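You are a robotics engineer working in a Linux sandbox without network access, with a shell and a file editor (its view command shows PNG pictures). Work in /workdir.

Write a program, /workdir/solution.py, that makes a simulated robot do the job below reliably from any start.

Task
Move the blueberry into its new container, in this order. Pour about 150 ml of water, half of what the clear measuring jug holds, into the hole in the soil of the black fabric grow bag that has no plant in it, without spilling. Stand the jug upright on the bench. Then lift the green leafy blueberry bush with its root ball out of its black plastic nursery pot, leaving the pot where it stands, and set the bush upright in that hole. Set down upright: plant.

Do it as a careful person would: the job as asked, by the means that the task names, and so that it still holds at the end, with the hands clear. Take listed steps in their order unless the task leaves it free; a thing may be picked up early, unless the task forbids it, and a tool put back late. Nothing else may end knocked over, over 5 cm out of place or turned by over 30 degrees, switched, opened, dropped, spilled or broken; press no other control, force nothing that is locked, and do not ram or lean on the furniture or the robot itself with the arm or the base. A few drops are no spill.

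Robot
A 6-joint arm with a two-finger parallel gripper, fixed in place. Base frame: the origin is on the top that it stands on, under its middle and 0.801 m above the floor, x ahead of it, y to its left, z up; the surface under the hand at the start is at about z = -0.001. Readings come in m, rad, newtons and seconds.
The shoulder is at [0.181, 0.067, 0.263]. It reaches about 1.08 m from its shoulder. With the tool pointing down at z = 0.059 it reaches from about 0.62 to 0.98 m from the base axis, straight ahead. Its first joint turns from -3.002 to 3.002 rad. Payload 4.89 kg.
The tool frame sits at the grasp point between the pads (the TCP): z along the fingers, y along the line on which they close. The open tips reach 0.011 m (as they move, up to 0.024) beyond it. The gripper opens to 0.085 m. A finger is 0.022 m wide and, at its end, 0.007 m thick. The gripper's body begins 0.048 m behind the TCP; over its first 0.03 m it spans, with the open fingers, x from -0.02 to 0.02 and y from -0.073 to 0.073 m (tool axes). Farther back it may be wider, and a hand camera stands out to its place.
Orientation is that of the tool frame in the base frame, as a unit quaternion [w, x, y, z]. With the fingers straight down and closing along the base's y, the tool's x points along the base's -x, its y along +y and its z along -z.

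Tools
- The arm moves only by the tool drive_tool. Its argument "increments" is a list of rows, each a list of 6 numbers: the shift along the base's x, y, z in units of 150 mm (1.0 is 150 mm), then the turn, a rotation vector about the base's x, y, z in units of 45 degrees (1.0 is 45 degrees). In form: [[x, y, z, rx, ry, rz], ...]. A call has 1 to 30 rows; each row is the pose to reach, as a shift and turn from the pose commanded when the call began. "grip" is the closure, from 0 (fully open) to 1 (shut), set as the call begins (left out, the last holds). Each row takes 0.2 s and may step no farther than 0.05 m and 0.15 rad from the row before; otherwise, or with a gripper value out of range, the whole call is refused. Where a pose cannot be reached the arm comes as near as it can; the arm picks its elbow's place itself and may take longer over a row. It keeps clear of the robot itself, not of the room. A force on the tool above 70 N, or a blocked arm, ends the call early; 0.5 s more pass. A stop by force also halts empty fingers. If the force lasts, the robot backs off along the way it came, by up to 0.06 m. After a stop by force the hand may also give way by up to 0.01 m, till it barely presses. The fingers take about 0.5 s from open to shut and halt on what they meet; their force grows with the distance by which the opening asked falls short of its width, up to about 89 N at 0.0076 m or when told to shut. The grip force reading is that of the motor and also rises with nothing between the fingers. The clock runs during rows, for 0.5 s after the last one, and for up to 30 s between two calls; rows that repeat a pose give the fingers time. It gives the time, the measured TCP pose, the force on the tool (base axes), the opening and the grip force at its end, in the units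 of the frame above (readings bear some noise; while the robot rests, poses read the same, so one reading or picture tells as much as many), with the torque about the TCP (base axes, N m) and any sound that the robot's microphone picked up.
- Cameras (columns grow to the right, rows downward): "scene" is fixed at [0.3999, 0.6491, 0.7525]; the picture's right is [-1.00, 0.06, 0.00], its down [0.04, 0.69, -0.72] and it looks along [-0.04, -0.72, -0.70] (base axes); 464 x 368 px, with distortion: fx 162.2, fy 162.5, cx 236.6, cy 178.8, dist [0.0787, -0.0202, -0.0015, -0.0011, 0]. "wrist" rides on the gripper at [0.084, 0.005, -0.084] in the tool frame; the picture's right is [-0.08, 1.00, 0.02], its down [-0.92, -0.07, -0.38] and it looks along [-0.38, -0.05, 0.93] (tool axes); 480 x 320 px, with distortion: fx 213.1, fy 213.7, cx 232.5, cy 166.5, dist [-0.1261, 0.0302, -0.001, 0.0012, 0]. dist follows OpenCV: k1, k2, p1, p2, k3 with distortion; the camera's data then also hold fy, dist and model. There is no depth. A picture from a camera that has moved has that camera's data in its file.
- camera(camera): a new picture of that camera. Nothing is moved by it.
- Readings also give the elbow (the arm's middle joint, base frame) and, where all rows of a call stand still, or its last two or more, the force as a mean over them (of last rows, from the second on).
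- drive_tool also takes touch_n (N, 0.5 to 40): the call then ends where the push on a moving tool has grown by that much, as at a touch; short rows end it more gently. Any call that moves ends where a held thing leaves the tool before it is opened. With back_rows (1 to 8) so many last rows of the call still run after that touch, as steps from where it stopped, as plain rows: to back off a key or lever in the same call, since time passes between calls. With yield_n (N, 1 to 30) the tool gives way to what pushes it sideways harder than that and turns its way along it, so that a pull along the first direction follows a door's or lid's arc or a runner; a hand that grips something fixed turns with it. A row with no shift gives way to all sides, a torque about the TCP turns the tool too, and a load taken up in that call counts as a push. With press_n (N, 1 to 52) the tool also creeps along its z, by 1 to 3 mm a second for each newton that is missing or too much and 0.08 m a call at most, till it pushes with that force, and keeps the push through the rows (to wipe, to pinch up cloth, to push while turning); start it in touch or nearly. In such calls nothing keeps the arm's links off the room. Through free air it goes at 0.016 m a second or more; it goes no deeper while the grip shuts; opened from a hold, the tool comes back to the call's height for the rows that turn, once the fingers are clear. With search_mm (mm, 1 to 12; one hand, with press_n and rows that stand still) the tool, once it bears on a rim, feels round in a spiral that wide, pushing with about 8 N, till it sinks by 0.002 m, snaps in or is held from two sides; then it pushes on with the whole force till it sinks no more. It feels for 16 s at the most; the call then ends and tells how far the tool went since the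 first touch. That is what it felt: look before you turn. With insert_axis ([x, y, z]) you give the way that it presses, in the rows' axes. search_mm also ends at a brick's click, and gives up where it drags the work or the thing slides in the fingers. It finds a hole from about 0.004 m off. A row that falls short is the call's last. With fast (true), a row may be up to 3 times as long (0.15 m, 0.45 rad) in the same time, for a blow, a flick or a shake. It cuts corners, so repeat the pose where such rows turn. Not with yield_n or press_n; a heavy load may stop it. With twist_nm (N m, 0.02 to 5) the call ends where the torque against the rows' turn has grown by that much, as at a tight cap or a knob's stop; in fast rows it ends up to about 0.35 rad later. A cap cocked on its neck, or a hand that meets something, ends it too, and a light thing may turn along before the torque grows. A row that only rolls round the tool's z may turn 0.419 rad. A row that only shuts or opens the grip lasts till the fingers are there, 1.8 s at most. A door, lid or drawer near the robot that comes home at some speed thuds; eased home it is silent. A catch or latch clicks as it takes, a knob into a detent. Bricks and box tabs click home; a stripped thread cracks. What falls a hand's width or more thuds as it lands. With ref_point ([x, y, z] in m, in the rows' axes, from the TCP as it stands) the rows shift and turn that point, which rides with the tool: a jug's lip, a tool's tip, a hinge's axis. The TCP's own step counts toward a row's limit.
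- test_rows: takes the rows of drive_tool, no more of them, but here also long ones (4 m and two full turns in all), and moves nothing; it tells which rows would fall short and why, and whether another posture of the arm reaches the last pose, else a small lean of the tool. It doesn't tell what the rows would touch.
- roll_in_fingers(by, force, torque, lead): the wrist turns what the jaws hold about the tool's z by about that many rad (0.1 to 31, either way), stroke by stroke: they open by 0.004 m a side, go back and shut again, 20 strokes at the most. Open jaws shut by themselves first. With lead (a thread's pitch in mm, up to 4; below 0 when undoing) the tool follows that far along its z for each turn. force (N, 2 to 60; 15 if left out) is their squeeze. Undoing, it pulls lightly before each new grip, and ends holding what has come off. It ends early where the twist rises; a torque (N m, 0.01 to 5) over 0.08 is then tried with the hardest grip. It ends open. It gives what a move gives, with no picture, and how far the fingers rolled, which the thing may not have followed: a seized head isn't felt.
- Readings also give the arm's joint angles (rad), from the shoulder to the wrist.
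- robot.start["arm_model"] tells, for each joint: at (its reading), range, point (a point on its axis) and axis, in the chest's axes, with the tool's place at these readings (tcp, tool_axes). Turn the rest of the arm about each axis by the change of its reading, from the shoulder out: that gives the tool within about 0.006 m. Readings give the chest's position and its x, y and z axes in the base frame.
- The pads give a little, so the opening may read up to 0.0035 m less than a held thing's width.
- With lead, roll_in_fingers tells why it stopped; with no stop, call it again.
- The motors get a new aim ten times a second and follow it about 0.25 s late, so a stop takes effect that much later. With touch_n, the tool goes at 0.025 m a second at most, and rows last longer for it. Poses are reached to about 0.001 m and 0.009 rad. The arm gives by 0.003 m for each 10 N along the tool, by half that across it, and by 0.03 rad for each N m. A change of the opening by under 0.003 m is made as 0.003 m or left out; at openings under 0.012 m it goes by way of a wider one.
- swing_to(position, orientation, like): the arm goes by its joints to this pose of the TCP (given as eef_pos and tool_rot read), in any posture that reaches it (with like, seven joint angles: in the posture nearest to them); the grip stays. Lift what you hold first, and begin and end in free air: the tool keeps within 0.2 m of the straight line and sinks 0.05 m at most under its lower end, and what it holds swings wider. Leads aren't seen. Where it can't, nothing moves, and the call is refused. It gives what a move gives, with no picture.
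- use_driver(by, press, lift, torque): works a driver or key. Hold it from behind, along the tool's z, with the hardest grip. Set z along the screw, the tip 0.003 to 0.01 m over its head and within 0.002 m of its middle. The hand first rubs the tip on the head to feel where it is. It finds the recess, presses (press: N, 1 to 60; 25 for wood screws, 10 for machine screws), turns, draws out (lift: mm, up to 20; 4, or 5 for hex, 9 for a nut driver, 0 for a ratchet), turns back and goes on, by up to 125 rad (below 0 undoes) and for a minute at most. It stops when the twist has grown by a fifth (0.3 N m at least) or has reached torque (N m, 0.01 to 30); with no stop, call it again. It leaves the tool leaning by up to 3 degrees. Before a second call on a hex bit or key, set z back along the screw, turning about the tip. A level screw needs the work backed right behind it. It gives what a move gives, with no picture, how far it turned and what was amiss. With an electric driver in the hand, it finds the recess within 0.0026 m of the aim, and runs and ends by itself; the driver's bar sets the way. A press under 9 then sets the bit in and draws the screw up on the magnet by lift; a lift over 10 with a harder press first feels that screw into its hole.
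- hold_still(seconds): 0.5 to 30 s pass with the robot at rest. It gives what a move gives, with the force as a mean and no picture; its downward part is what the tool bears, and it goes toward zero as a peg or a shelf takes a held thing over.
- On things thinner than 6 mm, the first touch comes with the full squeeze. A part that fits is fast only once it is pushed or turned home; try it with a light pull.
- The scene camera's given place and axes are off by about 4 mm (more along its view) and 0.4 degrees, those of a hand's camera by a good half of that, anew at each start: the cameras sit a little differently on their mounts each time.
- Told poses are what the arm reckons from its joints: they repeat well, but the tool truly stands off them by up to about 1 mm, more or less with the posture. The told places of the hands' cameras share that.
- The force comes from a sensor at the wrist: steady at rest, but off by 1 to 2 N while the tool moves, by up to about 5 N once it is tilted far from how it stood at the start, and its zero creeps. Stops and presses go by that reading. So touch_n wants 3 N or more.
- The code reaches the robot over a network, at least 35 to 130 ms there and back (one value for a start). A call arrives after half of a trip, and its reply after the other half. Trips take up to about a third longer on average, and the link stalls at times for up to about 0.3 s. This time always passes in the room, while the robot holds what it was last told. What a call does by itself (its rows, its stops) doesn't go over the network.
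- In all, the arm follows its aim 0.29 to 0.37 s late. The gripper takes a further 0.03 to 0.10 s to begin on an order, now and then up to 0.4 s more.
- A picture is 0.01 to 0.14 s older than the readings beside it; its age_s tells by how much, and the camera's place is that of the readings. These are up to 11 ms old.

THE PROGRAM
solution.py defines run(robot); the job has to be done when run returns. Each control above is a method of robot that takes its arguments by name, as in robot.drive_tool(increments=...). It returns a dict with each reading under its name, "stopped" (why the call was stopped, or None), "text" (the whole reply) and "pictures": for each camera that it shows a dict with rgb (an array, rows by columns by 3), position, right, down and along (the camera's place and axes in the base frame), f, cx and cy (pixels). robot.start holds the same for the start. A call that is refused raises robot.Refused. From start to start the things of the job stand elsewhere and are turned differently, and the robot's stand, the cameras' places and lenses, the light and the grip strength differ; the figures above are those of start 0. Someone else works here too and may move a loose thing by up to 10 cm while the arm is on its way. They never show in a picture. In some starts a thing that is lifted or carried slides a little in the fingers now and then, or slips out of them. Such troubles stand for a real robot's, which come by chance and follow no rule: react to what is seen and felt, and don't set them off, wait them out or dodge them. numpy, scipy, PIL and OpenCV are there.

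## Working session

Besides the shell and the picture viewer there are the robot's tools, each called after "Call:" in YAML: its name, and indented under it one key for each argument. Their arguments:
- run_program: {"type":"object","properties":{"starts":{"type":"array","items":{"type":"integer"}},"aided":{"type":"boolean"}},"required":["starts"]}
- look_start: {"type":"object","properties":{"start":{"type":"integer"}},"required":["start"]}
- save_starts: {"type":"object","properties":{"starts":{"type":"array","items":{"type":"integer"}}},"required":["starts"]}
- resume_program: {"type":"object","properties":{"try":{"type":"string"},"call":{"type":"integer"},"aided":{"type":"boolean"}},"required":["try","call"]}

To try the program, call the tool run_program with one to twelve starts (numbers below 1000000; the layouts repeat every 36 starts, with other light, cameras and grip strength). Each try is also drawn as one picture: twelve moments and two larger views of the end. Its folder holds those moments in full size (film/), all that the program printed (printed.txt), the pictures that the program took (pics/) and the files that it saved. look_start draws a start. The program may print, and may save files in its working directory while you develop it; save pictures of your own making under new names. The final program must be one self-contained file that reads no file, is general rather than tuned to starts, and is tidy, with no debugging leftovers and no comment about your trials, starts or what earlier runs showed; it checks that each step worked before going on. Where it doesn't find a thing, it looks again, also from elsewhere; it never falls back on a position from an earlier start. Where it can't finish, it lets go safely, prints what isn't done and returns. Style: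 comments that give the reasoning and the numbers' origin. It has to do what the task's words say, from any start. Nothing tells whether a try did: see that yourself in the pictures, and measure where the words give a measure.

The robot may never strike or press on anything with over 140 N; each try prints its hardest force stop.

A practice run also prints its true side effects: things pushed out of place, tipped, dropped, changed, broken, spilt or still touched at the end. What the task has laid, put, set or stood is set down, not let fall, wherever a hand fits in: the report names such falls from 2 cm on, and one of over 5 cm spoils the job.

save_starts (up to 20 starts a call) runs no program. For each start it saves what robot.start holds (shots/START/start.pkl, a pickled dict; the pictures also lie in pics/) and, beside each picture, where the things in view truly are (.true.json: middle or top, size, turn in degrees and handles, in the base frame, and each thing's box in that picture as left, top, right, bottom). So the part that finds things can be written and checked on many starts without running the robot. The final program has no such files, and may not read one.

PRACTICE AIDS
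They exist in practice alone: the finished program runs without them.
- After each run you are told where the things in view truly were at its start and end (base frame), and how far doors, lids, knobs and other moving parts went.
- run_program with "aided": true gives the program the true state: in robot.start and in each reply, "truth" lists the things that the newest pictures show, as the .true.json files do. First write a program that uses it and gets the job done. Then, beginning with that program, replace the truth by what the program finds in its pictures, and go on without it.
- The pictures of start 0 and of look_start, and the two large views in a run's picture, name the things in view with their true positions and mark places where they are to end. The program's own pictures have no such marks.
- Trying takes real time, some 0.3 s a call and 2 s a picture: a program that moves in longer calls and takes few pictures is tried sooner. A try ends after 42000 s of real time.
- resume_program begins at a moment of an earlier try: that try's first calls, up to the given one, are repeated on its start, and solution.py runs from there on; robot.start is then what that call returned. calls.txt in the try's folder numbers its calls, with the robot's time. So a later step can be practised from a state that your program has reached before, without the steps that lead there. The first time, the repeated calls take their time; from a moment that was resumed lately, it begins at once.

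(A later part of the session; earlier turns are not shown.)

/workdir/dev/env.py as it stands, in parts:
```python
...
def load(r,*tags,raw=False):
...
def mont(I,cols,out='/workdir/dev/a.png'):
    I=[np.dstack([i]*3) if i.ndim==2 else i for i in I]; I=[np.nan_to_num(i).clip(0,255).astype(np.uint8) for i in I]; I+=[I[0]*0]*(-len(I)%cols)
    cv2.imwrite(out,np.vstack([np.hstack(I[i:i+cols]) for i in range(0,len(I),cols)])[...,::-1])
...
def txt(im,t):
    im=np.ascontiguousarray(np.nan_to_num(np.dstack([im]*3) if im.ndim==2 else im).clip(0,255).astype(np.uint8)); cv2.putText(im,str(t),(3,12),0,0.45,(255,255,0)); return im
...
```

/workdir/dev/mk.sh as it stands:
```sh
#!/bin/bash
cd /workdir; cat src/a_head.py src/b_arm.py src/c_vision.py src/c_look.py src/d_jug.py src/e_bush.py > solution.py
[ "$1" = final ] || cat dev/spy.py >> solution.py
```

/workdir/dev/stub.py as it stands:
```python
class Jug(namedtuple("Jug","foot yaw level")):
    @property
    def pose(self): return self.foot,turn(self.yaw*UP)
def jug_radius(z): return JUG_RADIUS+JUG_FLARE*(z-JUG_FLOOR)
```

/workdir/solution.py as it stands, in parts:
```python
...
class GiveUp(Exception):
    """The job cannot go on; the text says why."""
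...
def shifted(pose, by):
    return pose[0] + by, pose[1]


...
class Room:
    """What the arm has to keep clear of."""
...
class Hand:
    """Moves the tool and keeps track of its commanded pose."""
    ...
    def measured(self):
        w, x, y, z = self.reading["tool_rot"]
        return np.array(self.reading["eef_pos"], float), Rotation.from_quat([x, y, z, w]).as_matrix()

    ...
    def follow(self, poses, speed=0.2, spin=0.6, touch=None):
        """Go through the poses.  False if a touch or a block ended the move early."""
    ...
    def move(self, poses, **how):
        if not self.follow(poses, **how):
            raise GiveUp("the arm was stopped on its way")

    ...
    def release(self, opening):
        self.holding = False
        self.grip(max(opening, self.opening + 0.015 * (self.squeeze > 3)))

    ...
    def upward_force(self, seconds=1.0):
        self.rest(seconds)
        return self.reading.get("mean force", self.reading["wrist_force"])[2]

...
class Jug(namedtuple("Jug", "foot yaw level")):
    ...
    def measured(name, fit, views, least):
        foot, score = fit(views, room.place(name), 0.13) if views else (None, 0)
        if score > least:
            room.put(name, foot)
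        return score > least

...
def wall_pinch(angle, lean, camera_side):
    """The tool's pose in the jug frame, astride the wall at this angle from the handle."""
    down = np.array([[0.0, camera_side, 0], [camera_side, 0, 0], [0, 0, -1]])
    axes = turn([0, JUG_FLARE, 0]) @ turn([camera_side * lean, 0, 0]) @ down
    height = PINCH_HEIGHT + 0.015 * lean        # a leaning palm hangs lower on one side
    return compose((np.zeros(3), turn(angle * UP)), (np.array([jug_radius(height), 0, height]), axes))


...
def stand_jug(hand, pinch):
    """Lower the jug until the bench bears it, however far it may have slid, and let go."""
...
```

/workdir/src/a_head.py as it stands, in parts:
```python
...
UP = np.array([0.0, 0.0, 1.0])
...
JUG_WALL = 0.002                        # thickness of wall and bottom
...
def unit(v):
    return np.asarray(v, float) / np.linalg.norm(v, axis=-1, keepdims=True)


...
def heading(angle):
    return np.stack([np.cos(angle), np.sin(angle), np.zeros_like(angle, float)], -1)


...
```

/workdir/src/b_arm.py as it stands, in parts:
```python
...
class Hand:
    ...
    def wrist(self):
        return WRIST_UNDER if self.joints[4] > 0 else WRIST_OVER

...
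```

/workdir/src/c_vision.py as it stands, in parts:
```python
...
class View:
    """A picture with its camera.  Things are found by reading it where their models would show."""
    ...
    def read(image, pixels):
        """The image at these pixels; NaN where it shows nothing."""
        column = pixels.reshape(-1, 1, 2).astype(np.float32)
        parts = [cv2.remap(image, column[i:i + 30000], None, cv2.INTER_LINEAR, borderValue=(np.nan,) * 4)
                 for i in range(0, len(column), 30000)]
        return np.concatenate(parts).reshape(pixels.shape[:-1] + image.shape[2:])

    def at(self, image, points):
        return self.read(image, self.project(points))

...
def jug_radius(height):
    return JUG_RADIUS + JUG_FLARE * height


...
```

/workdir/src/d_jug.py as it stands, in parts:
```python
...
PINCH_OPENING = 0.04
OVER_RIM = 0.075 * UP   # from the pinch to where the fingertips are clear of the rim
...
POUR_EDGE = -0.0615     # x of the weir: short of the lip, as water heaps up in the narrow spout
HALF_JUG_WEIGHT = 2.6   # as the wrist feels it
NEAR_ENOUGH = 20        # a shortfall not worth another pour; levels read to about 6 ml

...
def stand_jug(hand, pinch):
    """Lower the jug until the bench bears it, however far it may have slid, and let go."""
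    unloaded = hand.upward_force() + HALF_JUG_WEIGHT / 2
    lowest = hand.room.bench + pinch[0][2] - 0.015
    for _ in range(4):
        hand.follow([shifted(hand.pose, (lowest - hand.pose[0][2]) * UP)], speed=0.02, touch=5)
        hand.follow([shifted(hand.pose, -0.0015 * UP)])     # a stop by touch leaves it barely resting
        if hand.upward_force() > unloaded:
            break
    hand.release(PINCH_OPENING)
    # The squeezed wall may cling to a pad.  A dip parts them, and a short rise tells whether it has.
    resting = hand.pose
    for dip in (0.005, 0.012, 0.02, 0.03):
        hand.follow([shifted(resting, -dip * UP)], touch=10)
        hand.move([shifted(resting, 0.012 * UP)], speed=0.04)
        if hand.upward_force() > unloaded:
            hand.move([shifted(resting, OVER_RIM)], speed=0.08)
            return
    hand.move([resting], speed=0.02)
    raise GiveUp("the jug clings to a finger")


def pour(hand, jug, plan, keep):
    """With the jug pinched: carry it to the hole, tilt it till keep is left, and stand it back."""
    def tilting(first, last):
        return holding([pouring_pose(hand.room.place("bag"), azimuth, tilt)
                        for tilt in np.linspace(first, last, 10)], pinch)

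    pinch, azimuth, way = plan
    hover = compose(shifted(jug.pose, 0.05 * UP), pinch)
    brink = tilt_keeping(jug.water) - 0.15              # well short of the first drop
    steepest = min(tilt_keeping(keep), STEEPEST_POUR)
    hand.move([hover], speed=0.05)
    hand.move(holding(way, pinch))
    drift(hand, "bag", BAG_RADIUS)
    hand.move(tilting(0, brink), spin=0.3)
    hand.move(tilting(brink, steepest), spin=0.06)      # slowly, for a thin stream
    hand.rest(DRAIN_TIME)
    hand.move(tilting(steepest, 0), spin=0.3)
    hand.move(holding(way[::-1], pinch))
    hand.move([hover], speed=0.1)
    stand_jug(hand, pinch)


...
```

```bash
cd /workdir && cat > dev/t36.py <<'E'
exec(open('/workdir/dev/env.py').read())
J={3030:((.92,.146,.066,-73),(.92,.146,.066,-73)),4043:((.964,.088,.064,-85),(.964,.089,.064,-84)),6069:((.874,-.072,.072,-93),(.872,-.071,.072,-100)),8095:((.614,.045,.072,-124),(.616,.044,.072,-119))}
I=[]
for s,two in J.items():
    V=[]
    for f in sorted(glob.glob(f'runs/027_start{s}/pics/*wrist.json')):
        p=json.load(open(f)); p['rgb']=cv2.imread(f[:-4]+'png')[...,::-1].copy(); v=View(p); v.rgb=p['rgb']; v.n=int(f.split('/')[-1][:3]); V.append(v)
    for k,(x,y,z,a) in enumerate(two):
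        a=np.radians(a); foot=np.array([x,y,z-0.0725])-0.0146*heading(a)
        W=[v for v in V if (v.n>60)==k and v.axes[:,2]@unit(foot+0.09*UP-v.position)>0.97 and np.linalg.norm(foot-v.position)<0.4]
        v=max(W,key=lambda v:unit(v.position-foot)@heading(a-1.65))
        A=np.radians(np.linspace(-125,-65,220)); Z=np.linspace(0.128,-0.006,520)
        P=foot+(jug_radius(Z)+JUG_WALL)[:,None,None]*heading(A+a)+Z[:,None,None]*UP
        I.append(txt((v.at(v.rgb.astype(np.float32),P)-40)*1.5,f"{s} {('before','after')[k]}"))
mont(I,8)
E
python dev/t36.py
```

```text
(no output)
```

View /workdir/dev/a.png

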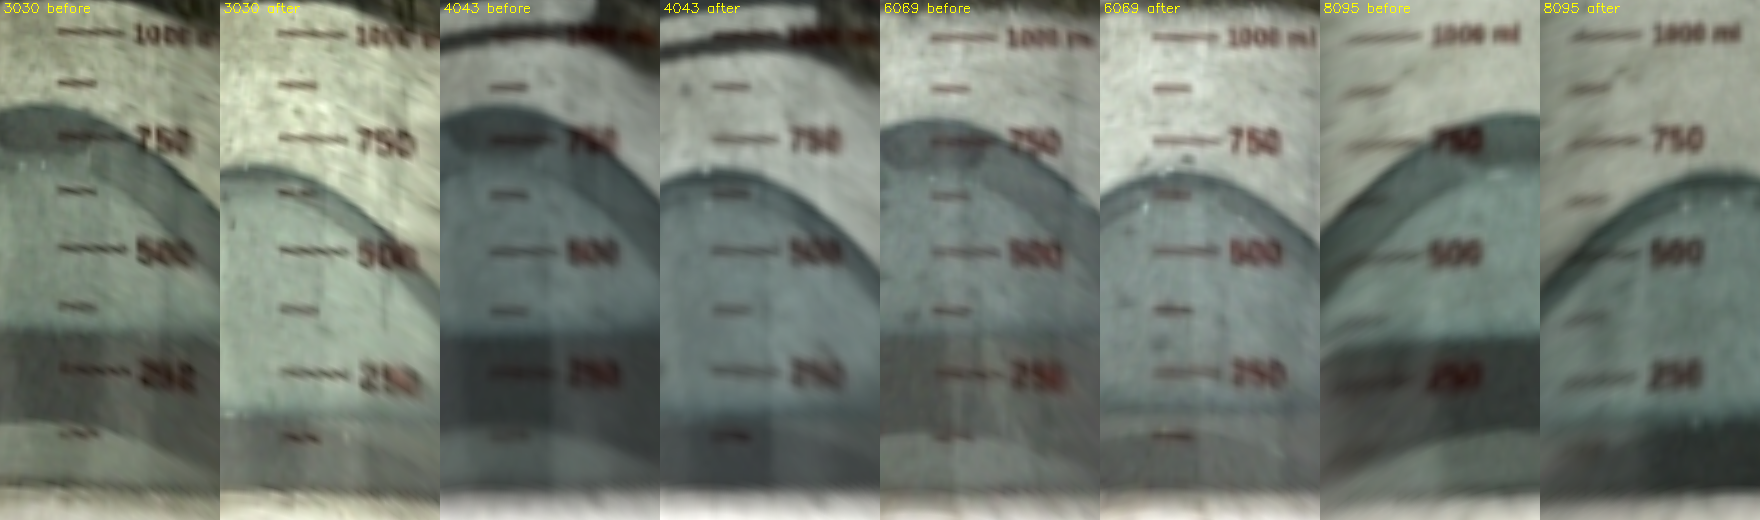

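```bash
cd /workdir && tail -26 runs/028_start24065/calls.txt | tr '\n' ';'; echo; for r in runs/025* runs/026*; do python - $r <<'E'
import pickle,sys
C=pickle.load(open(sys.argv[1]+'/calls.pkl','rb'))
for i,c in enumerate(C):
    if c['k'].get('touch_n')==10.0 and C[i-1]['k'].get('grip'):
        f=lambda c:c['r'].get('mean force',c['r']['wrist_force'])[2]
        a=max(k for k in range(i) if C[k]['tag']=='above' and C[k]['n']=='hold_still'); h=min(k for k in range(a,i) if C[k]['k'].get('touch_n')==5.0)-1
        print(sys.argv[1][5:],'empty before',f(C[a]),'hanging',f(C[h]),'rest',f(C[i-2]),'open',f(C[i-1]),'dip',f(C[i]),'risen',f(C[i+2]),'gain %.1f'%(f(C[i+2])-f(C[h])))
E
done
```

```text
55 100.1 s drive_tool;56 102.5 s drive_tool;57 107.1 s hold_still;58 111.8 s drive_tool;59 114.2 s drive_tool;60 118.9 s drive_tool;61 121.8 s drive_tool;62 123.3 s drive_tool;63 124.9 s hold_still;64 128.7 s drive_tool;65 129.6 s drive_tool;66 131.2 s hold_still;67 132.9 s drive_tool;68 133.9 s drive_tool;69 135.2 s drive_tool;70 136.8 s hold_still;71 138.5 s drive_tool;72 139.8 s drive_tool;73 141.4 s hold_still;74 143.8 s drive_tool;75 145.3 s drive_tool;76 146.9 s hold_still;77 149.1 s drive_tool;78 150.6 s drive_tool;79 152.2 s hold_still;80 153.6 s drive_tool;
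025_start62 empty before -0.46 hanging -3.23 rest 2.11 open -0.71 dip -0.7 risen -1.31 gain 1.9
025_start62 empty before -0.3 hanging -2.19 rest 3.32 open 0.54 dip 0.4 risen 0.36 gain 2.5
025_start63 empty before -0.27 hanging -2.65 rest 2.9 open -0.04 dip 0.4 risen -0.18 gain 2.5
025_start70 empty before -0.15 hanging -4.3 rest 0.03 open -1.14 dip -0.6 risen -0.79 gain 3.5
025_start70 empty before -0.18 hanging -1.9 rest 2.46 open -0.05 dip 0.0 risen -0.38 gain 1.5
025_start72 empty before 0.64 hanging -2.78 rest 0.71 open 0.67 dip 0.3 risen 0.15 gain 2.9
025_start73 empty before -0.62 hanging -2.54 rest 1.96 open -0.85 dip -0.9 risen -0.7 gain 1.8
025_start74 empty before -0.33 hanging -2.53 rest 0.11 open 0.14 dip 0.4 risen -0.14 gain 2.4
025_start76 empty before -0.25 hanging -5.39 rest 0.22 open -0.23 dip -0.3 risen -0.78 gain 4.6
025_start77 empty before 0.09 hanging -5.5 rest -0.27 open -1.19 dip 0.2 risen -0.01 gain 5.5
025_start78 empty before -0.03 hanging -2.5 rest 2.79 open -0.29 dip 0.2 risen -0.99 gain 1.5
025_start79 empty before 0.03 hanging -2.23 rest 3.12 open 0.24 dip 0.1 risen -0.28 gain 1.9
025_start80 empty before 2.18 hanging -2.11 rest 2.12 open 1.92 dip 2.9 risen 2.11 gain 4.2
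025_start80 empty before 0.38 hanging -2.46 rest 0.38 open 0.52 dip 0.6 risen -0.3 gain 2.2
025_start82 empty before 0.47 hanging -2.5 rest 2.12 open 0.0 dip -0.3 risen 0.6 gain 3.1
026_start72 empty before 0.09 hanging -2.93 rest 2.36 open 0.12 dip 0.4 risen 0.0 gain 2.9
026_start74 empty before 0.75 hanging -1.58 rest 2.69 open -0.18 dip 1.1 risen 0.57 gain 2.1
026_start77 empty before -0.23 hanging -5.55 rest -0.03 open -0.54 dip 0.2 risen -0.5 gain 5.0
026_start79 empty before -0.07 hanging -1.94 rest 2.38 open -0.51 dip 0.1 risen -0.27 gain 1.7
```

```bash
cd /workdir && cp solution.py dev/solution_v1.py && grep -E '^   (pour|above)' runs/025_start77/log.txt | cut -c1-150 | tail -24; cat >> solution.py <<'E'
def run(robot):
    def show(t,r):
        j=[x for x in (r.get('truth') or []) if x['name']=='measuring jug']
        print(t,r['eef_pos'][2],r.get('mean force',r['wrist_force'])[2],r['finger_gap'],[(x['centre'],x['tilt']) for x in j])
    show('start',robot.start)
    class S:
        start=robot.start
        def __getattr__(s,n):
            def f(**k):
                r=getattr(robot,n)(**k); show(n[:4],r); return r
            return f
    hand=Hand.__new__(Hand); hand.robot=S(); hand.room=Room(); hand.room.bench=-0.005; hand.reading=robot.start; hand.pose=hand.measured(); hand.holding=True; hand.trail=[]; hand.strongest=0
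    try: stand_jug(hand,wall_pinch(1.57,0,1))
    except GiveUp as e: print(e)
E
```

```text
   above drive 71.7 [0.8074, 0.1152, 0.1804] [0.2, 0.3, 0.4] 0.0405 0.0 {} ([0.774, 0.077, 0.066], 128.0, 0)   
   above drive 75.5 [0.8073, 0.115, 0.1054] [0.3, 0.3, -0.1] 0.0405 0.0 {'touch_n': 4.0} ([0.774, 0.077, 0.066], 128.0, 0)   
   above drive 77.1 [0.8072, 0.115, 0.1054] [-0.18, 0.11, 0.0] 0.0052 69.3 {'grip': 1.0} ([0.773, 0.077, 0.066], 128.0, 0)   
   pour drive 79.0 [0.807, 0.1157, 0.1546] [0.4, 0.5, -7.4] 0.0052 69.2 {} ([0.773, 0.077, 0.116], 128.0, 0)   
   pour drive 84.1 [0.4956, -0.0367, 0.4016] [0.5, 0.6, -7.5] 0.0052 69.1 {} ([0.485, -0.087, 0.362], 158.0, 1)   
   pour drive 87.5 [0.2842, -0.1711, 0.4013] [0.2, 0.0, -7.2] 0.0043 68.4 {} ([0.293, -0.22, 0.359], 175.0, 0)   
   pour drive 92.2 [0.2963, -0.1711, 0.3901] [1.3, 0.7, -5.8] 0.0043 68.3 {} ([0.268, -0.22, 0.358], 173.0, 53)   
   pour drive 97.0 [0.3088, -0.1712, 0.3767] [1.1, 0.7, -5.8] 0.0043 68.3 {} ([0.275, -0.221, 0.351], 170.0, 65)   
   pour drive 99.4 [0.3148, -0.171, 0.3704] [1.0, 0.2, -4.9] 0.0043 68.5 {} ([0.279, -0.22, 0.347], 168.0, 69)   
   pour hold_ 104.0 [0.3148, -0.171, 0.3705] [1.24, -0.05, -4.52] 0.0043 68.6 {} ([0.279, -0.22, 0.347], 167.0, 69)   
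   pour drive 108.8 [0.2794, -0.1715, 0.4099] [0.8, 0.4, -5.4] 0.0032 66.8 {} ([0.272, -0.22, 0.36], 171.0, 18)   
   pour drive 111.2 [0.2844, -0.1715, 0.4015] [0.1, 0.4, -5.3] 0.0032 66.3 {} ([0.295, -0.22, 0.352], 171.0, 3)   
   pour drive 116.0 [0.6519, 0.048, 0.3756] [0.2, 0.8, -5.2] 0.0032 66.2 {} ([0.631, 0.003, 0.323], 135.0, 2)   
   pour drive 119.4 [0.8072, 0.116, 0.1554] [0.4, 0.5, -5.4] 0.0028 67.2 {} ([0.775, 0.077, 0.096], 120.0, 1)   
   pour drive 120.4 [0.8072, 0.1159, 0.1556] [0.29, 0.35, -5.48] 0.0028 66.3 {} ([0.775, 0.077, 0.097], 120.0, 1)   
   pour hold_ 122.0 [0.8072, 0.1159, 0.1556] [0.32, 0.35, -5.5] 0.0028 66.0 {} ([0.775, 0.077, 0.097], 120.0, 1)   
   pour drive 124.6 [0.8072, 0.1154, 0.125] [0.0, 0.2, -3.8] 0.0028 65.8 {'touch_n': 5.0} ([0.775, 0.077, 0.066], 120.0, 1) 10: the force on the tool 
   pour drive 125.6 [0.8077, 0.1155, 0.125] [0.6, 0.5, -0.9] 0.0028 66.9 {} ([0.775, 0.077, 0.066], 120.0, 1)   
   pour hold_ 127.2 [0.8076, 0.1155, 0.125] [0.92, 0.47, -0.27] 0.0028 66.1 {} ([0.775, 0.077, 0.066], 120.0, 1)   
   pour drive 129.0 [0.8075, 0.1156, 0.125] [0.34, 0.42, -1.19] 0.04 0.0 {'grip': 0.529} ([0.775, 0.076, 0.066], 120.0, 0)   
   pour drive 130.1 [0.8071, 0.1157, 0.1189] [0.9, 0.0, 0.2] 0.04 0.0 {'touch_n': 10.0} ([0.775, 0.076, 0.066], 120.0, 0)   
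   pour drive 131.5 [0.8071, 0.1155, 0.1357] [0.2, 0.7, 0.1] 0.04 0.1 {} ([0.775, 0.076, 0.066], 120.0, 0)   
   pour hold_ 133.1 [0.8071, 0.1155, 0.1355] [0.23, 0.69, -0.01] 0.04 0.1 {} ([0.775, 0.076, 0.066], 120.0, 0)   
   pour drive 134.7 [0.8072, 0.1156, 0.1986] [0.8, 0.6, -0.6] 0.04 0.0 {} ([0.775, 0.076, 0.066], 120.0, 0)   
```

Call:
resume_program:
  try: "028_start24065"
  call: 62
  aided: true

```text
start 24065: the program ran to its end; ended at 154 s after 18 calls; force stops 0; side effects: the hand isn't clear of measuring jug; picture: runs/029_start24065/film.png
truly, at the start (base frame, m): measuring jug middle [0.794, 0.017, 0.068], turned -20.0 degrees; open grow bag middle [0.414, -0.192, 0.072], turned -174.0 degrees; potting bench top [0.192, -0.3, -0.005], turned -174.0 degrees; blueberry plant middle [0.759, -0.334, 0.256], turned -174.0 degrees; planting hole top [0.413, -0.192, 0.036], turned -174.0 degrees; grow bag rim middle [0.414, -0.192, 0.189]
truly, at the end (base frame, m): measuring jug middle [0.791, 0.017, 0.068], turned -23.0 degrees; open grow bag middle [0.414, -0.193, 0.072], turned -174.0 degrees; potting bench top [0.192, -0.3, -0.005], turned -174.0 degrees; blueberry plant middle [0.759, -0.334, 0.256], turned -174.0 degrees; hand brush middle [1.146, 0.098, 0.034], turned -88.0 degrees; black nursery pot middle [0.769, -0.315, 0.089], turned -122.0 degrees; sown clay pot middle [1.152, -0.203, 0.041], turned -174.0 degrees
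start 0.1581 -1.4 0.0053 [([0.791, 0.018, 0.118], 0)]
hold 0.1583 -1.25 0.0053 [([0.791, 0.018, 0.118], 0)]
driv 0.1086 -1.8 0.0053 [([0.791, 0.018, 0.068], 0)]
driv 0.1086 1.9 0.0053 [([0.791, 0.018, 0.068], 1)]
hold 0.1086 2.5 0.0053 [([0.791, 0.018, 0.068], 1)]
driv 0.1086 -0.21 0.04 [([0.791, 0.017, 0.068], 0)]
driv 0.1023 0.1 0.04 [([0.791, 0.017, 0.068], 0)]
driv 0.1185 -0.9 0.04 [([0.791, 0.017, 0.068], 0)]
hold 0.1193 -0.71 0.04 [([0.791, 0.017, 0.068], 0)]
driv 0.0953 0.2 0.04 [([0.791, 0.017, 0.068], 0)]
driv 0.1188 -0.1 0.04 [([0.791, 0.017, 0.068], 0)]
hold 0.1188 -0.14 0.04 [([0.791, 0.017, 0.068], 0)]
driv 0.092 1.0 0.04 [([0.792, 0.018, 0.068], 0)]
driv 0.1191 -0.9 0.04 [([0.791, 0.017, 0.068], 0)]
hold 0.119 -0.93 0.04 [([0.791, 0.017, 0.068], 0)]
driv 0.092 0.8 0.04 [([0.792, 0.018, 0.068], 0)]
driv 0.1188 -0.8 0.04 [([0.791, 0.017, 0.068], 0)]
hold 0.1187 -0.81 0.04 [([0.791, 0.017, 0.068], 0)]
driv 0.1072 0.4 0.04 [([0.791, 0.017, 0.068], 0)]
the jug clings to a finger
```

```bash
cd /workdir && cp dev/solution_v1.py solution.py
```

```text
(no output)
```

```bash
cd /workdir && python - <<'E'
def sub(f,a,b):
    s=open(f).read(); assert s.count(a)==1,(f,a); open(f,'w').write(s.replace(a,b))
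f='src/d_jug.py'
sub(f,"HALF_JUG_WEIGHT = 2.6   # as the wrist feels it\n","LIGHTEST_JUG = 1.6      # little more than the weight of the water that stays in it\n")
sub(f,"    unloaded = hand.upward_force() + HALF_JUG_WEIGHT / 2\n","    hanging = hand.upward_force()\n")
s=open(f).read(); a=s.index("        if hand.upward_force() > unloaded:\n            break"); b=s.index("def pour(")
s=s[:a]+'''        if hand.upward_force() > hanging + LIGHTEST_JUG:
            break
    hand.release(PINCH_OPENING)
    # The squeezed wall may cling to a pad.  A dip parts them, and a short rise tells whether it has.
    resting, empty = hand.pose, np.inf
    for dip in (0.005, 0.009, 0.02, 0.03):
        hand.follow([shifted(resting, -dip * UP)], touch=10)
        empty = min(empty, hand.upward_force(0.5))      # a deep dip may rest the palm on the rim
        hand.move([shifted(resting, 0.012 * UP)], speed=0.04)
        if hand.upward_force() > empty - LIGHTEST_JUG:
            hand.move([shifted(resting, OVER_RIM)], speed=0.08)
            return
    hand.move([resting], speed=0.02)
    raise GiveUp("the jug clings to a finger")


'''+s[b:]
open(f,'w').write(s)
E
dev/mk.sh final; cat >> solution.py <<'E'
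def run(robot):
    def show(t,r):
        j=[x for x in (r.get('truth') or []) if x['name']=='measuring jug']
        print(t,r['eef_pos'][2],r.get('mean force',r['wrist_force'])[2],r['finger_gap'],[(x['centre'],x['tilt']) for x in j])
    class S:
        start=robot.start
        def __getattr__(s,n):
            def f(**k):
                r=getattr(robot,n)(**k); show(n[:4],r); return r
            return f
    hand=Hand.__new__(Hand); hand.robot=S(); hand.room=Room(); hand.room.bench=-0.0077; hand.reading=robot.start; hand.pose=hand.measured(); hand.holding=True; hand.trail=[]; hand.strongest=0
    try: stand_jug(hand,wall_pinch(1.57,0,1))
    except GiveUp as e: print(e)
E
```

```text
(no output)
```

Call:
resume_program:
  try: "028_start24065"
  call: 62
  aided: true

```text
start 24065: the program ran to its end; ended at 139 s after 10 calls; force stops 0; side effects: none; picture: runs/030_start24065/film.png
truly, at the start (base frame, m): measuring jug middle [0.794, 0.017, 0.068], turned -20.0 degrees; open grow bag middle [0.414, -0.192, 0.072], turned -174.0 degrees; potting bench top [0.192, -0.3, -0.005], turned -174.0 degrees; blueberry plant middle [0.759, -0.334, 0.256], turned -174.0 degrees; planting hole top [0.413, -0.192, 0.036], turned -174.0 degrees; grow bag rim middle [0.414, -0.192, 0.189]
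truly, at the end (base frame, m): measuring jug middle [0.791, 0.017, 0.068], turned -23.0 degrees; open grow bag middle [0.414, -0.193, 0.072], turned -174.0 degrees; potting bench top [0.192, -0.3, -0.005], turned -174.0 degrees; blueberry plant middle [0.759, -0.334, 0.256], turned -174.0 degrees; hand brush middle [1.146, 0.098, 0.034], turned -88.0 degrees; dry leaf middle [0.605, -0.205, -0.002], turned -120.0 degrees; black nursery pot middle [0.769, -0.315, 0.089], turned -122.0 degrees
hold 0.1583 -1.25 0.0053 [([0.791, 0.018, 0.118], 0)]
driv 0.1086 -2.3 0.0053 [([0.791, 0.018, 0.068], 0)]
driv 0.1086 1.2 0.0053 [([0.791, 0.018, 0.068], 1)]
hold 0.1086 2.15 0.0053 [([0.791, 0.018, 0.068], 0)]
driv 0.1085 -0.42 0.04 [([0.791, 0.017, 0.068], 0)]
driv 0.1025 0.4 0.04 [([0.791, 0.017, 0.068], 0)]
hold 0.1025 0.52 0.04 [([0.791, 0.017, 0.068], 0)]
driv 0.119 -1.2 0.04 [([0.791, 0.017, 0.068], 0)]
hold 0.1189 -0.98 0.04 [([0.791, 0.017, 0.068], 0)]
driv 0.1827 -0.5 0.04 [([0.791, 0.017, 0.068], 0)]
```

Call:
resume_program:
  try: "023_start62"
  call: 67
  aided: true

```text
start 62: the program ran to its end; ended at 140 s after 10 calls; force stops 0; side effects: none; picture: runs/031_start62/film.png
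truly, at the start (base frame, m): measuring jug middle [0.717, 0.023, 0.064], turned 18.0 degrees; open grow bag middle [0.346, -0.287, 0.069], turned -180.0 degrees; potting bench top [0.115, -0.372, -0.008], turned -180.0 degrees; blueberry plant middle [0.677, -0.46, 0.252], turned -180.0 degrees; planting hole top [0.346, -0.286, 0.032], turned -180.0 degrees; grow bag rim middle [0.345, -0.287, 0.185]; black nursery pot middle [0.688, -0.443, 0.085], turned -128.0 degrees
truly, at the end (base frame, m): measuring jug middle [0.708, 0.043, 0.064], turned 29.0 degrees; open grow bag middle [0.346, -0.286, 0.069], turned -179.0 degrees; potting bench top [0.115, -0.372, -0.008], turned -180.0 degrees; blueberry plant middle [0.677, -0.46, 0.252], turned -180.0 degrees; hand brush middle [1.104, -0.069, 0.031], turned -94.0 degrees; black nursery pot middle [0.688, -0.443, 0.085], turned -128.0 degrees
hold 0.1507 -2.8 0.0029 [([0.713, 0.027, 0.084], 1)]
driv 0.1319 -1.9 0.0029 [([0.714, 0.027, 0.065], 1)]
driv 0.1319 2.6 0.0029 [([0.714, 0.027, 0.065], 1)]
hold 0.1319 2.66 0.0029 [([0.714, 0.027, 0.065], 1)]
driv 0.131 -1.48 0.0401 [([0.709, 0.042, 0.065], 2)]
driv 0.1262 -0.4 0.0401 [([0.708, 0.043, 0.064], 0)]
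hold 0.1253 0.14 0.0401 [([0.708, 0.043, 0.064], 0)]
driv 0.1424 -0.8 0.0401 [([0.708, 0.043, 0.064], 0)]
hold 0.1421 -0.87 0.0401 [([0.708, 0.043, 0.064], 0)]
driv 0.2053 -0.9 0.0401 [([0.708, 0.043, 0.064], 0)]
```

```bash
cd /workdir && dev/mk.sh final && python -c "import solution" && grep -c "^def run" solution.py
```

```text
1
```

```bash
cd /workdir && wc -l solution.py && sed -n 1,400p solution.py
```

```text
1311 solution.py
"""Water the planting hole from the jug, then move the blueberry from its pot into the hole.

The jug is wider than the gripper and its smooth handle swivels between flat pads, so it
is pinched by its wall.  The amount poured is set by the tilt and checked on the water level.
The root ball is wider than the gripper too, and leaves hide the crown, so the bush is
lifted by a bare cane near its middle.

Units are metres, radians, newtons and millilitres.  A pose is (position, rotation matrix)
in the base frame.
"""
from collections import namedtuple
from contextlib import suppress
from itertools import product, takewhile

import cv2
import numpy as np
from scipy import ndimage
from scipy.optimize import brentq
from scipy.spatial.transform import Rotation

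UP = np.array([0.0, 0.0, 1.0])

# The things' shapes, measured in calibrated pictures; heights count from the bench.
# Jug frame: origin under the middle of the bottom, x towards the handle, z up.
JUG_HEIGHT = 0.145
JUG_WALL = 0.002                        # thickness of wall and bottom
JUG_RADIUS = 0.0464                     # inside, at the bottom
JUG_FLARE = 0.08                        # the radius grows by this much per unit of height
JUG_REACH = 0.10                        # out to the handle's back
JUG_LIP = np.array([-0.072, 0.0, 0.143])
HANDLE_LINE = np.array([[94.5, 38], [97, 116], [92.5, 125], [85, 130], [62, 130.5]]) / 1000    # x, z
HANDLE_SECTION = 0.0065, 0.012          # half its thickness and half its width
SCALE_MARKS = np.array([16, 33, 48, 63, 77.5, 91.5, 105, 118]) / 1000     # printed on the wall
BAG_RADIUS, BAG_HEIGHT = 0.175, 0.246   # the wavy rim at its widest and highest
SOIL_RADIUS, SOIL_HEIGHT = 0.152, 0.154
HOLE_RADIUS, HOLE_FLOOR = 0.11, 0.041
POT_FOOT, POT_RADIUS, POT_HEIGHT, POT_FLARE = 0.088, 0.111, 0.186, 0.105
BALL_FOOT = 0.08                        # radius of the root ball's underside
BUSH_RADIUS, BUSH_HEIGHT = 0.15, 0.52
BUSH_MASS_HEIGHT = 0.127                # the centre of mass, from the angle at which it hangs
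LOW_CLUTTER, TALL_CLUTTER = 0.09, 0.36  # hand tools and small pots; bottles and sacks


class GiveUp(Exception):
    """The job cannot go on; the text says why."""


class Slipped(Exception):
    """What the fingers held is no longer between them."""


# ---------------------------------------------------------------- geometry

def unit(v):
    return np.asarray(v, float) / np.linalg.norm(v, axis=-1, keepdims=True)


def flat(v):
    return np.asarray(v, float) * [1, 1, 0]


def apart(a, b):
    """Horizontal distance."""
    return np.linalg.norm(flat(a - b), axis=-1)


def heading(angle):
    return np.stack([np.cos(angle), np.sin(angle), np.zeros_like(angle, float)], -1)


def bearing(v):
    return np.arctan2(v[1], v[0])


def wrap(angle):
    return (angle + np.pi) % (2 * np.pi) - np.pi


def turn(vector):
    return Rotation.from_rotvec(vector).as_matrix()


def turn_between(a, b):
    return Rotation.from_matrix(b @ a.T).as_rotvec()


def pointing(azimuth, pitch):
    """Tool axes with the fingers along azimuth, pitched down, and the camera on top."""
    z = heading(azimuth) * np.cos(pitch) - UP * np.sin(pitch)
    x = heading(azimuth) * np.sin(pitch) + UP * np.cos(pitch)
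    return np.column_stack([x, np.cross(z, x), z])


def compose(a, b):
    return a[0] + a[1] @ b[0], a[1] @ b[1]


def inverse(pose):
    return -pose[1].T @ pose[0], pose[1].T


def shifted(pose, by):
    return pose[0] + by, pose[1]


def subdivide(poses, step=0.03, swing=0.12):
    """The same way with no step longer than step and no turn wider than swing."""
    out = [poses[0]]
    for a, b in zip(poses, poses[1:]):
        shift, spin = b[0] - a[0], turn_between(a[1], b[1])
        n = int(np.ceil(max(np.linalg.norm(shift) / step, np.linalg.norm(spin) / swing, 1)))
        out += [(a[0] + shift * k / n, turn(spin * k / n) @ a[1]) for k in range(1, n + 1)]
    return out


# ---------------------------------------------------------------- the arm and the room

JOINTS = [0, 1, 3, 4, 5, 6]     # the third of the seven readings is a dummy
WRIST_UNDER, WRIST_OVER = 1, -1  # sign of the fifth joint: where the wrist lies behind a level tool
WIDE_OPEN = 0.085
MAST = np.array([-0.073, -0.133, 0.0])  # the post on the robot's own base plate


class Arm:
    """Closed-form kinematics: three parallel middle joints and an offset wrist."""

    def __init__(self, start):
        model = start["arm_model"]
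        point, axis = np.array(model["point"])[JOINTS], np.array(model["axis"])[JOINTS]
        self.low, self.high = np.array(model["range"])[JOINTS].T
        self.root = point[0] + start["chest position"]
        self.upper = np.linalg.norm(np.cross(point[2] - point[1], axis[1]))
        self.fore = np.linalg.norm(np.cross(point[3] - point[2], axis[1]))
        self.side = (point[4] - point[0]) @ axis[1]
        self.wrist = abs((point[5] - point[4]) @ axis[4])
        self.tool = (np.array(model["tcp"]) - point[4]) @ axis[5]

    def chain(self, q):
        """The tool's pose, and the arm's left, elbow, forearm end and wrist centre."""
        out, left = heading(q[0]), heading(q[0] + np.pi / 2)

        def along(angle):
            return out * np.sin(angle) + UP * np.cos(angle)

        elbow = self.root + self.upper * along(q[1])
        end = elbow + self.fore * along(q[1] + q[2])
        bend = q[1] + q[2] - q[3]
        fifth = along(bend + np.pi / 2)
        centre = end + self.side * left + self.wrist * fifth
        z = left * np.cos(q[4]) - along(bend) * np.sin(q[4])
        x = -fifth * np.cos(q[5]) - np.cross(z, fifth) * np.sin(q[5])
        pose = centre + self.tool * z, np.column_stack([x, np.cross(z, x), z])
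        return pose, (left, elbow, end, centre)

    def solve(self, pose, wrist):
        """Joint angles with the elbow up, or None."""
        x, _, z = pose[1].T
        centre = pose[0] - self.tool * z - self.root
        radius = np.hypot(*centre[:2])
        if radius < self.side + 0.01:
            return None
        first = bearing(centre) - np.arcsin(self.side / radius)
        out, left = heading(first), heading(first + np.pi / 2)
        bend = np.arctan2(-wrist * (z @ out), -wrist * z[2])
        fifth = out * np.cos(bend) - UP * np.sin(bend)
        end = centre - self.wrist * fifth
        a, b = self.upper, self.fore
        cosine = ((end @ out) ** 2 + end[2] ** 2 - a * a - b * b) / (2 * a * b)
        if abs(cosine) > 1:
            return None
        third = np.arccos(cosine)
        second = np.arctan2(end @ out, end[2]) - np.arctan2(b * np.sin(third), a + b * cosine)
        fourth = (second + third - bend - self.low[3]) % (2 * np.pi) + self.low[3]
        q = np.array([first, second, third, fourth, wrist * np.arccos(np.clip(z @ left, -1, 1)),
                      np.arctan2(-x @ np.cross(z, fifth), -x @ fifth)])
        return q if np.all((q > self.low) & (q < self.high)) else None

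    def balls(self, q):
        """Spheres (x, y, z, radius) round the upper arm, and round all beyond the elbow."""
        (tcp, axes), (left, elbow, end, centre) = self.chain(q)
        z = axes[:, 2]

        def row(a, b, radius, n):
            return np.column_stack([np.linspace(a, b, n), np.full(n, radius)])

        offset = self.side * left
        return row(self.root + offset, elbow + offset, 0.06, 8), np.vstack([
            row(elbow, end, 0.045, 8), row(end + offset, centre, 0.045, 3),
            row(centre - 0.02 * z, tcp - 0.07 * z, 0.045, 6), row(tcp, tcp, 0.025, 1),
            row(tcp + axes @ [0.084, 0, -0.09], tcp + axes @ [-0.05, 0, -0.12], 0.035, 2)])

    def ease(self, q):
        """How far (0.2 m per radian) from joint ends, a straight elbow and a locked wrist.

        The fifth joint folds the hand back against the arm, sooner with the wrist turned inwards."""
        folded = 2.6 if np.cos(q[3]) > 0 else 2.4
        return 0.2 * min((q - self.low).min() + 0.1, (self.high - q).min() + 0.1,
                         q[2] - 0.1, abs(q[4]) - 0.15, folded - abs(q[4]))


class Room:
    """What the arm has to keep clear of."""

    def __init__(self):
        self.bench = 0.0        # the robot stands on the bench; refined once the jug is seen
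        self.things = {}        # name: (foot, radius, height) of an upright cylinder
        self.pictured = {}      # name: the scene camera's view from when the thing was measured

    def place(self, name):
        return flat(self.things[name][0]) + self.bench * UP

    def put(self, name, foot):
        self.things[name] = (foot, *self.things[name][1:])

    def gap(self, balls, ignore=()):
        centre, radius = balls[:, :3], balls[:, 3]
        height = centre[:, 2] - self.bench
        gaps = [height - LOW_CLUTTER + 0.05 * (radius < 0.03)]   # the fingers may go lower
        if "bag" in self.things:        # tall supplies stand behind the row of bag and bush
            bag = self.things["bag"][0]
            front = heading(bearing(self.things["bush"][0] - bag) + np.pi / 2)
            gaps.append(np.maximum((centre - bag) @ front + 0.16, height - TALL_CLUTTER))
        for name, (foot, size, top) in self.things.items():
            if name not in ignore:
                beside, above = apart(centre, foot) - size, height - top
                gaps.append(np.where((beside > 0) & (above > 0), np.hypot(beside, above),
                                     np.maximum(beside, above)))
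        return (np.min(gaps, 0) - radius).min()


class Hand:
    """Moves the tool and keeps track of its commanded pose."""

    def __init__(self, robot, room):
        self.robot, self.room, self.arm = robot, room, Arm(robot.start)
        self.reading = robot.start
        self.pose = self.measured()
        self.holding = False
        self.trail = []         # the poses passed since the fingers last moved
        self.strongest = 0.0    # the hardest squeeze read so far; grippers differ
        camera = robot.start["pictures"]["wrist"]
        self.eye = self.pose[1].T @ (camera["position"] - self.pose[0])
        self.squint = np.arcsin(-self.pose[1][:, 0] @ camera["along"])
        self.eye_error, self.finger_views = np.zeros(3), []

    def measured(self):
        w, x, y, z = self.reading["tool_rot"]
        return np.array(self.reading["eef_pos"], float), Rotation.from_quat([x, y, z, w]).as_matrix()

    @property
    def joints(self):
        return np.array(self.reading["joint angles"])[JOINTS]

    @property
    def wrist(self):
        return WRIST_UNDER if self.joints[4] > 0 else WRIST_OVER

    @property
    def opening(self):
        return self.reading["finger_gap"]

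    @property
    def squeeze(self):
        return self.reading["gripper_force"]

    def joint_margin(self, q, ignore=()):
        upper, rest = self.arm.balls(q)
        between = np.linalg.norm(upper[:, None, :3] - rest[None, 10:, :3], axis=2)
        mast = min(apart(upper[:, :3], MAST).min() - 0.09, apart(rest[:, :3], MAST).min() - 0.055)
        return min(self.room.gap(rest, ignore), (between - rest[10:, 3]).min() - 0.06, mast)

    def margin(self, poses, wrist, ignore=()):
        """The least room to spare along a way; below zero if it cannot be followed."""
        least, before = 1.0, None
        for pose in subdivide(poses, 0.04, 0.2):
            q = self.arm.solve(pose, wrist)
            if q is None or (before is not None and np.abs(q - before).max() > 1.0):
                return -1.0
            least, before = min(least, self.arm.ease(q), self.joint_margin(q, ignore)), q
            if least < 0:
                break
        return least

    def follow(self, poses, speed=0.2, spin=0.6, touch=None):
        """Go through the poses.  False if a touch or a block ended the move early."""
        options = {} if touch is None else {"touch_n": float(touch)}
        todo, stops = list(poses), 0
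        while todo:
            todo = subdivide([self.pose] + todo, 0.2 * speed, 0.2 * spin)[1:]     # 0.2 s a row
            part = todo[:20]        # twenty rows turn by less than half a turn
            rows = [[*((p - self.pose[0]) / 0.15), *(turn_between(self.pose[1], r) / (np.pi / 4))]
                    for p, r in part]
            self.reading = self.robot.drive_tool(increments=np.array(rows).tolist(), **options)
            stopped, now = self.reading["stopped"], self.measured()
            short = np.linalg.norm(now[0] - part[-1][0]) > 0.03
            astray = stopped or short or "out of reach" in self.reading["text"]
            self.pose = now if astray else part[-1]
            off = [np.linalg.norm(p - now[0]) + 0.1 * np.linalg.norm(r - now[1]) for p, r in part]
            passed = int(np.argmin(off)) if stopped or short else len(part)
            self.trail, todo = self.trail + todo[:passed], todo[passed:]
            self.check_hold()
            # That a thing "left the tool" is also told when leaves brush off or a load merely shifts.
            stops += bool(stopped)
            if (stopped or short) and not (stopped and "left the tool" in stopped and stops < 7):
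                return False
        return True

    def move(self, poses, **how):
        if not self.follow(poses, **how):
            raise GiveUp("the arm was stopped on its way")

    def check_hold(self):
        if self.holding and (self.opening < 0.001 or self.squeeze < 3):     # wall and canes are 3 mm thick
            self.holding = False
            raise Slipped

    def grip(self, opening):
        closure = float(np.clip(1 - opening / WIDE_OPEN, 0, 1))
        self.reading = self.robot.drive_tool(increments=[[0.0] * 6] * 2, grip=closure)
        self.strongest, self.trail = max(self.strongest, self.squeeze), [self.pose]

    def release(self, opening):
        self.holding = False
        self.grip(max(opening, self.opening + 0.015 * (self.squeeze > 3)))

    def rest(self, seconds):
        self.reading = self.robot.hold_still(seconds=seconds)
        self.check_hold()

    def upward_force(self, seconds=1.0):
        self.rest(seconds)
        return self.reading.get("mean force", self.reading["wrist_force"])[2]

    def route(self, goal):
        """Joint angles, closely spaced, of a clear way to goal with the arm drawn up; or None."""
        def raised(q, share):
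            return q + share * np.array([0, -q[1], 1.15 - q[2], 1.15 - q[1] - q[2], 0, 0])

        here = self.joints
        wanted = min(0.04, self.joint_margin(here), self.joint_margin(goal)) - 0.01
        turning_over = here[4] * goal[4] < 0        # best done high above everything
        for share in (1.0, 0.7, 0.4) if turning_over else (0.0, 0.3, 0.6, 1.0):
            stops = [here, raised(here, share), raised(goal, share), goal]
            stops[1:3] = np.clip(stops[1:3], self.arm.low + 0.05, self.arm.high - 0.05)
            way = np.vstack([np.linspace(a, b, int(np.abs(b - a).max() / 0.1) + 2)[1:]
                             for a, b in zip(stops, stops[1:])])
            if all(self.joint_margin(q) > wanted for q in way):
                return way
        return None

    def turn_wrist_over(self, q):
        """Rows cannot pass the straight wrist, so swing across it by the joints, as briefly as may be."""
        position, axes = self.arm.chain(q)[0]
        x, y, z, w = Rotation.from_matrix(axes).as_quat().tolist()
        self.reading = self.robot.swing_to(position=position.tolist(), orientation=[w, x, y, z],
                                           like=np.insert(q, 2, 0.0).tolist())
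        self.pose = self.measured()
        if self.joints[4] * q[4] < 0:
            raise GiveUp("the wrist could not be turned over")

    def travel(self, pose, wrist):
        """Take the empty hand to pose.  False, with nothing moved, if there is no clear way."""
        for lift in (0.0, 0.05, 0.15) if wrist == self.wrist else ():
            way = [self.pose, shifted(self.pose, lift * UP), shifted(pose, lift * UP), pose]
            if self.margin(way, wrist) > 0.02:
                self.move(way[1:], speed=0.24, spin=0.72)
                return True
        goal = self.arm.solve(pose, wrist)
        way = None if goal is None else self.route(goal)
        if way is None:
            return False
        if wrist != self.wrist:
            before, way = way[way[:, 4] * wrist < -0.22], way[way[:, 4] * wrist > 0.22]
            self.move([self.arm.chain(q)[0] for q in before], speed=0.24, spin=0.72)
            self.turn_wrist_over(way[0])
        self.move([self.arm.chain(q)[0] for q in way[:-1]] + [pose], speed=0.24, spin=0.72)
        return True

    def camera_pose(self, target, azimuth, pitch, distance, wrist):
        """The tool pose that shows target a little off the picture's middle, clear of the fingers."""
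        axes = pointing(azimuth, pitch + wrist * (self.squint - 0.12))
        if wrist == WRIST_UNDER:        # upside down, or the last joint would be at its end
            axes = axes @ turn(np.pi * UP)
        return target - distance * pointing(azimuth, pitch)[:, 2] - axes @ self.eye, axes

    def look(self):
        # The arm trails its aim and a picture may be 0.14 s old: let it come to rest first.
        self.rest(0.5)
        picture = self.robot.camera(camera="wrist")["pictures"]["wrist"]
        pose = self.measured()
        if not self.eye_error.any():
            self.finger_views.append(View(picture, pose))
        view = View(picture, pose, self.opening)
        view.position += pose[1] @ self.eye_error
        return view

    def calibrate(self):
        self.eye_error = camera_error(self.finger_views)

    def scene(self):
```

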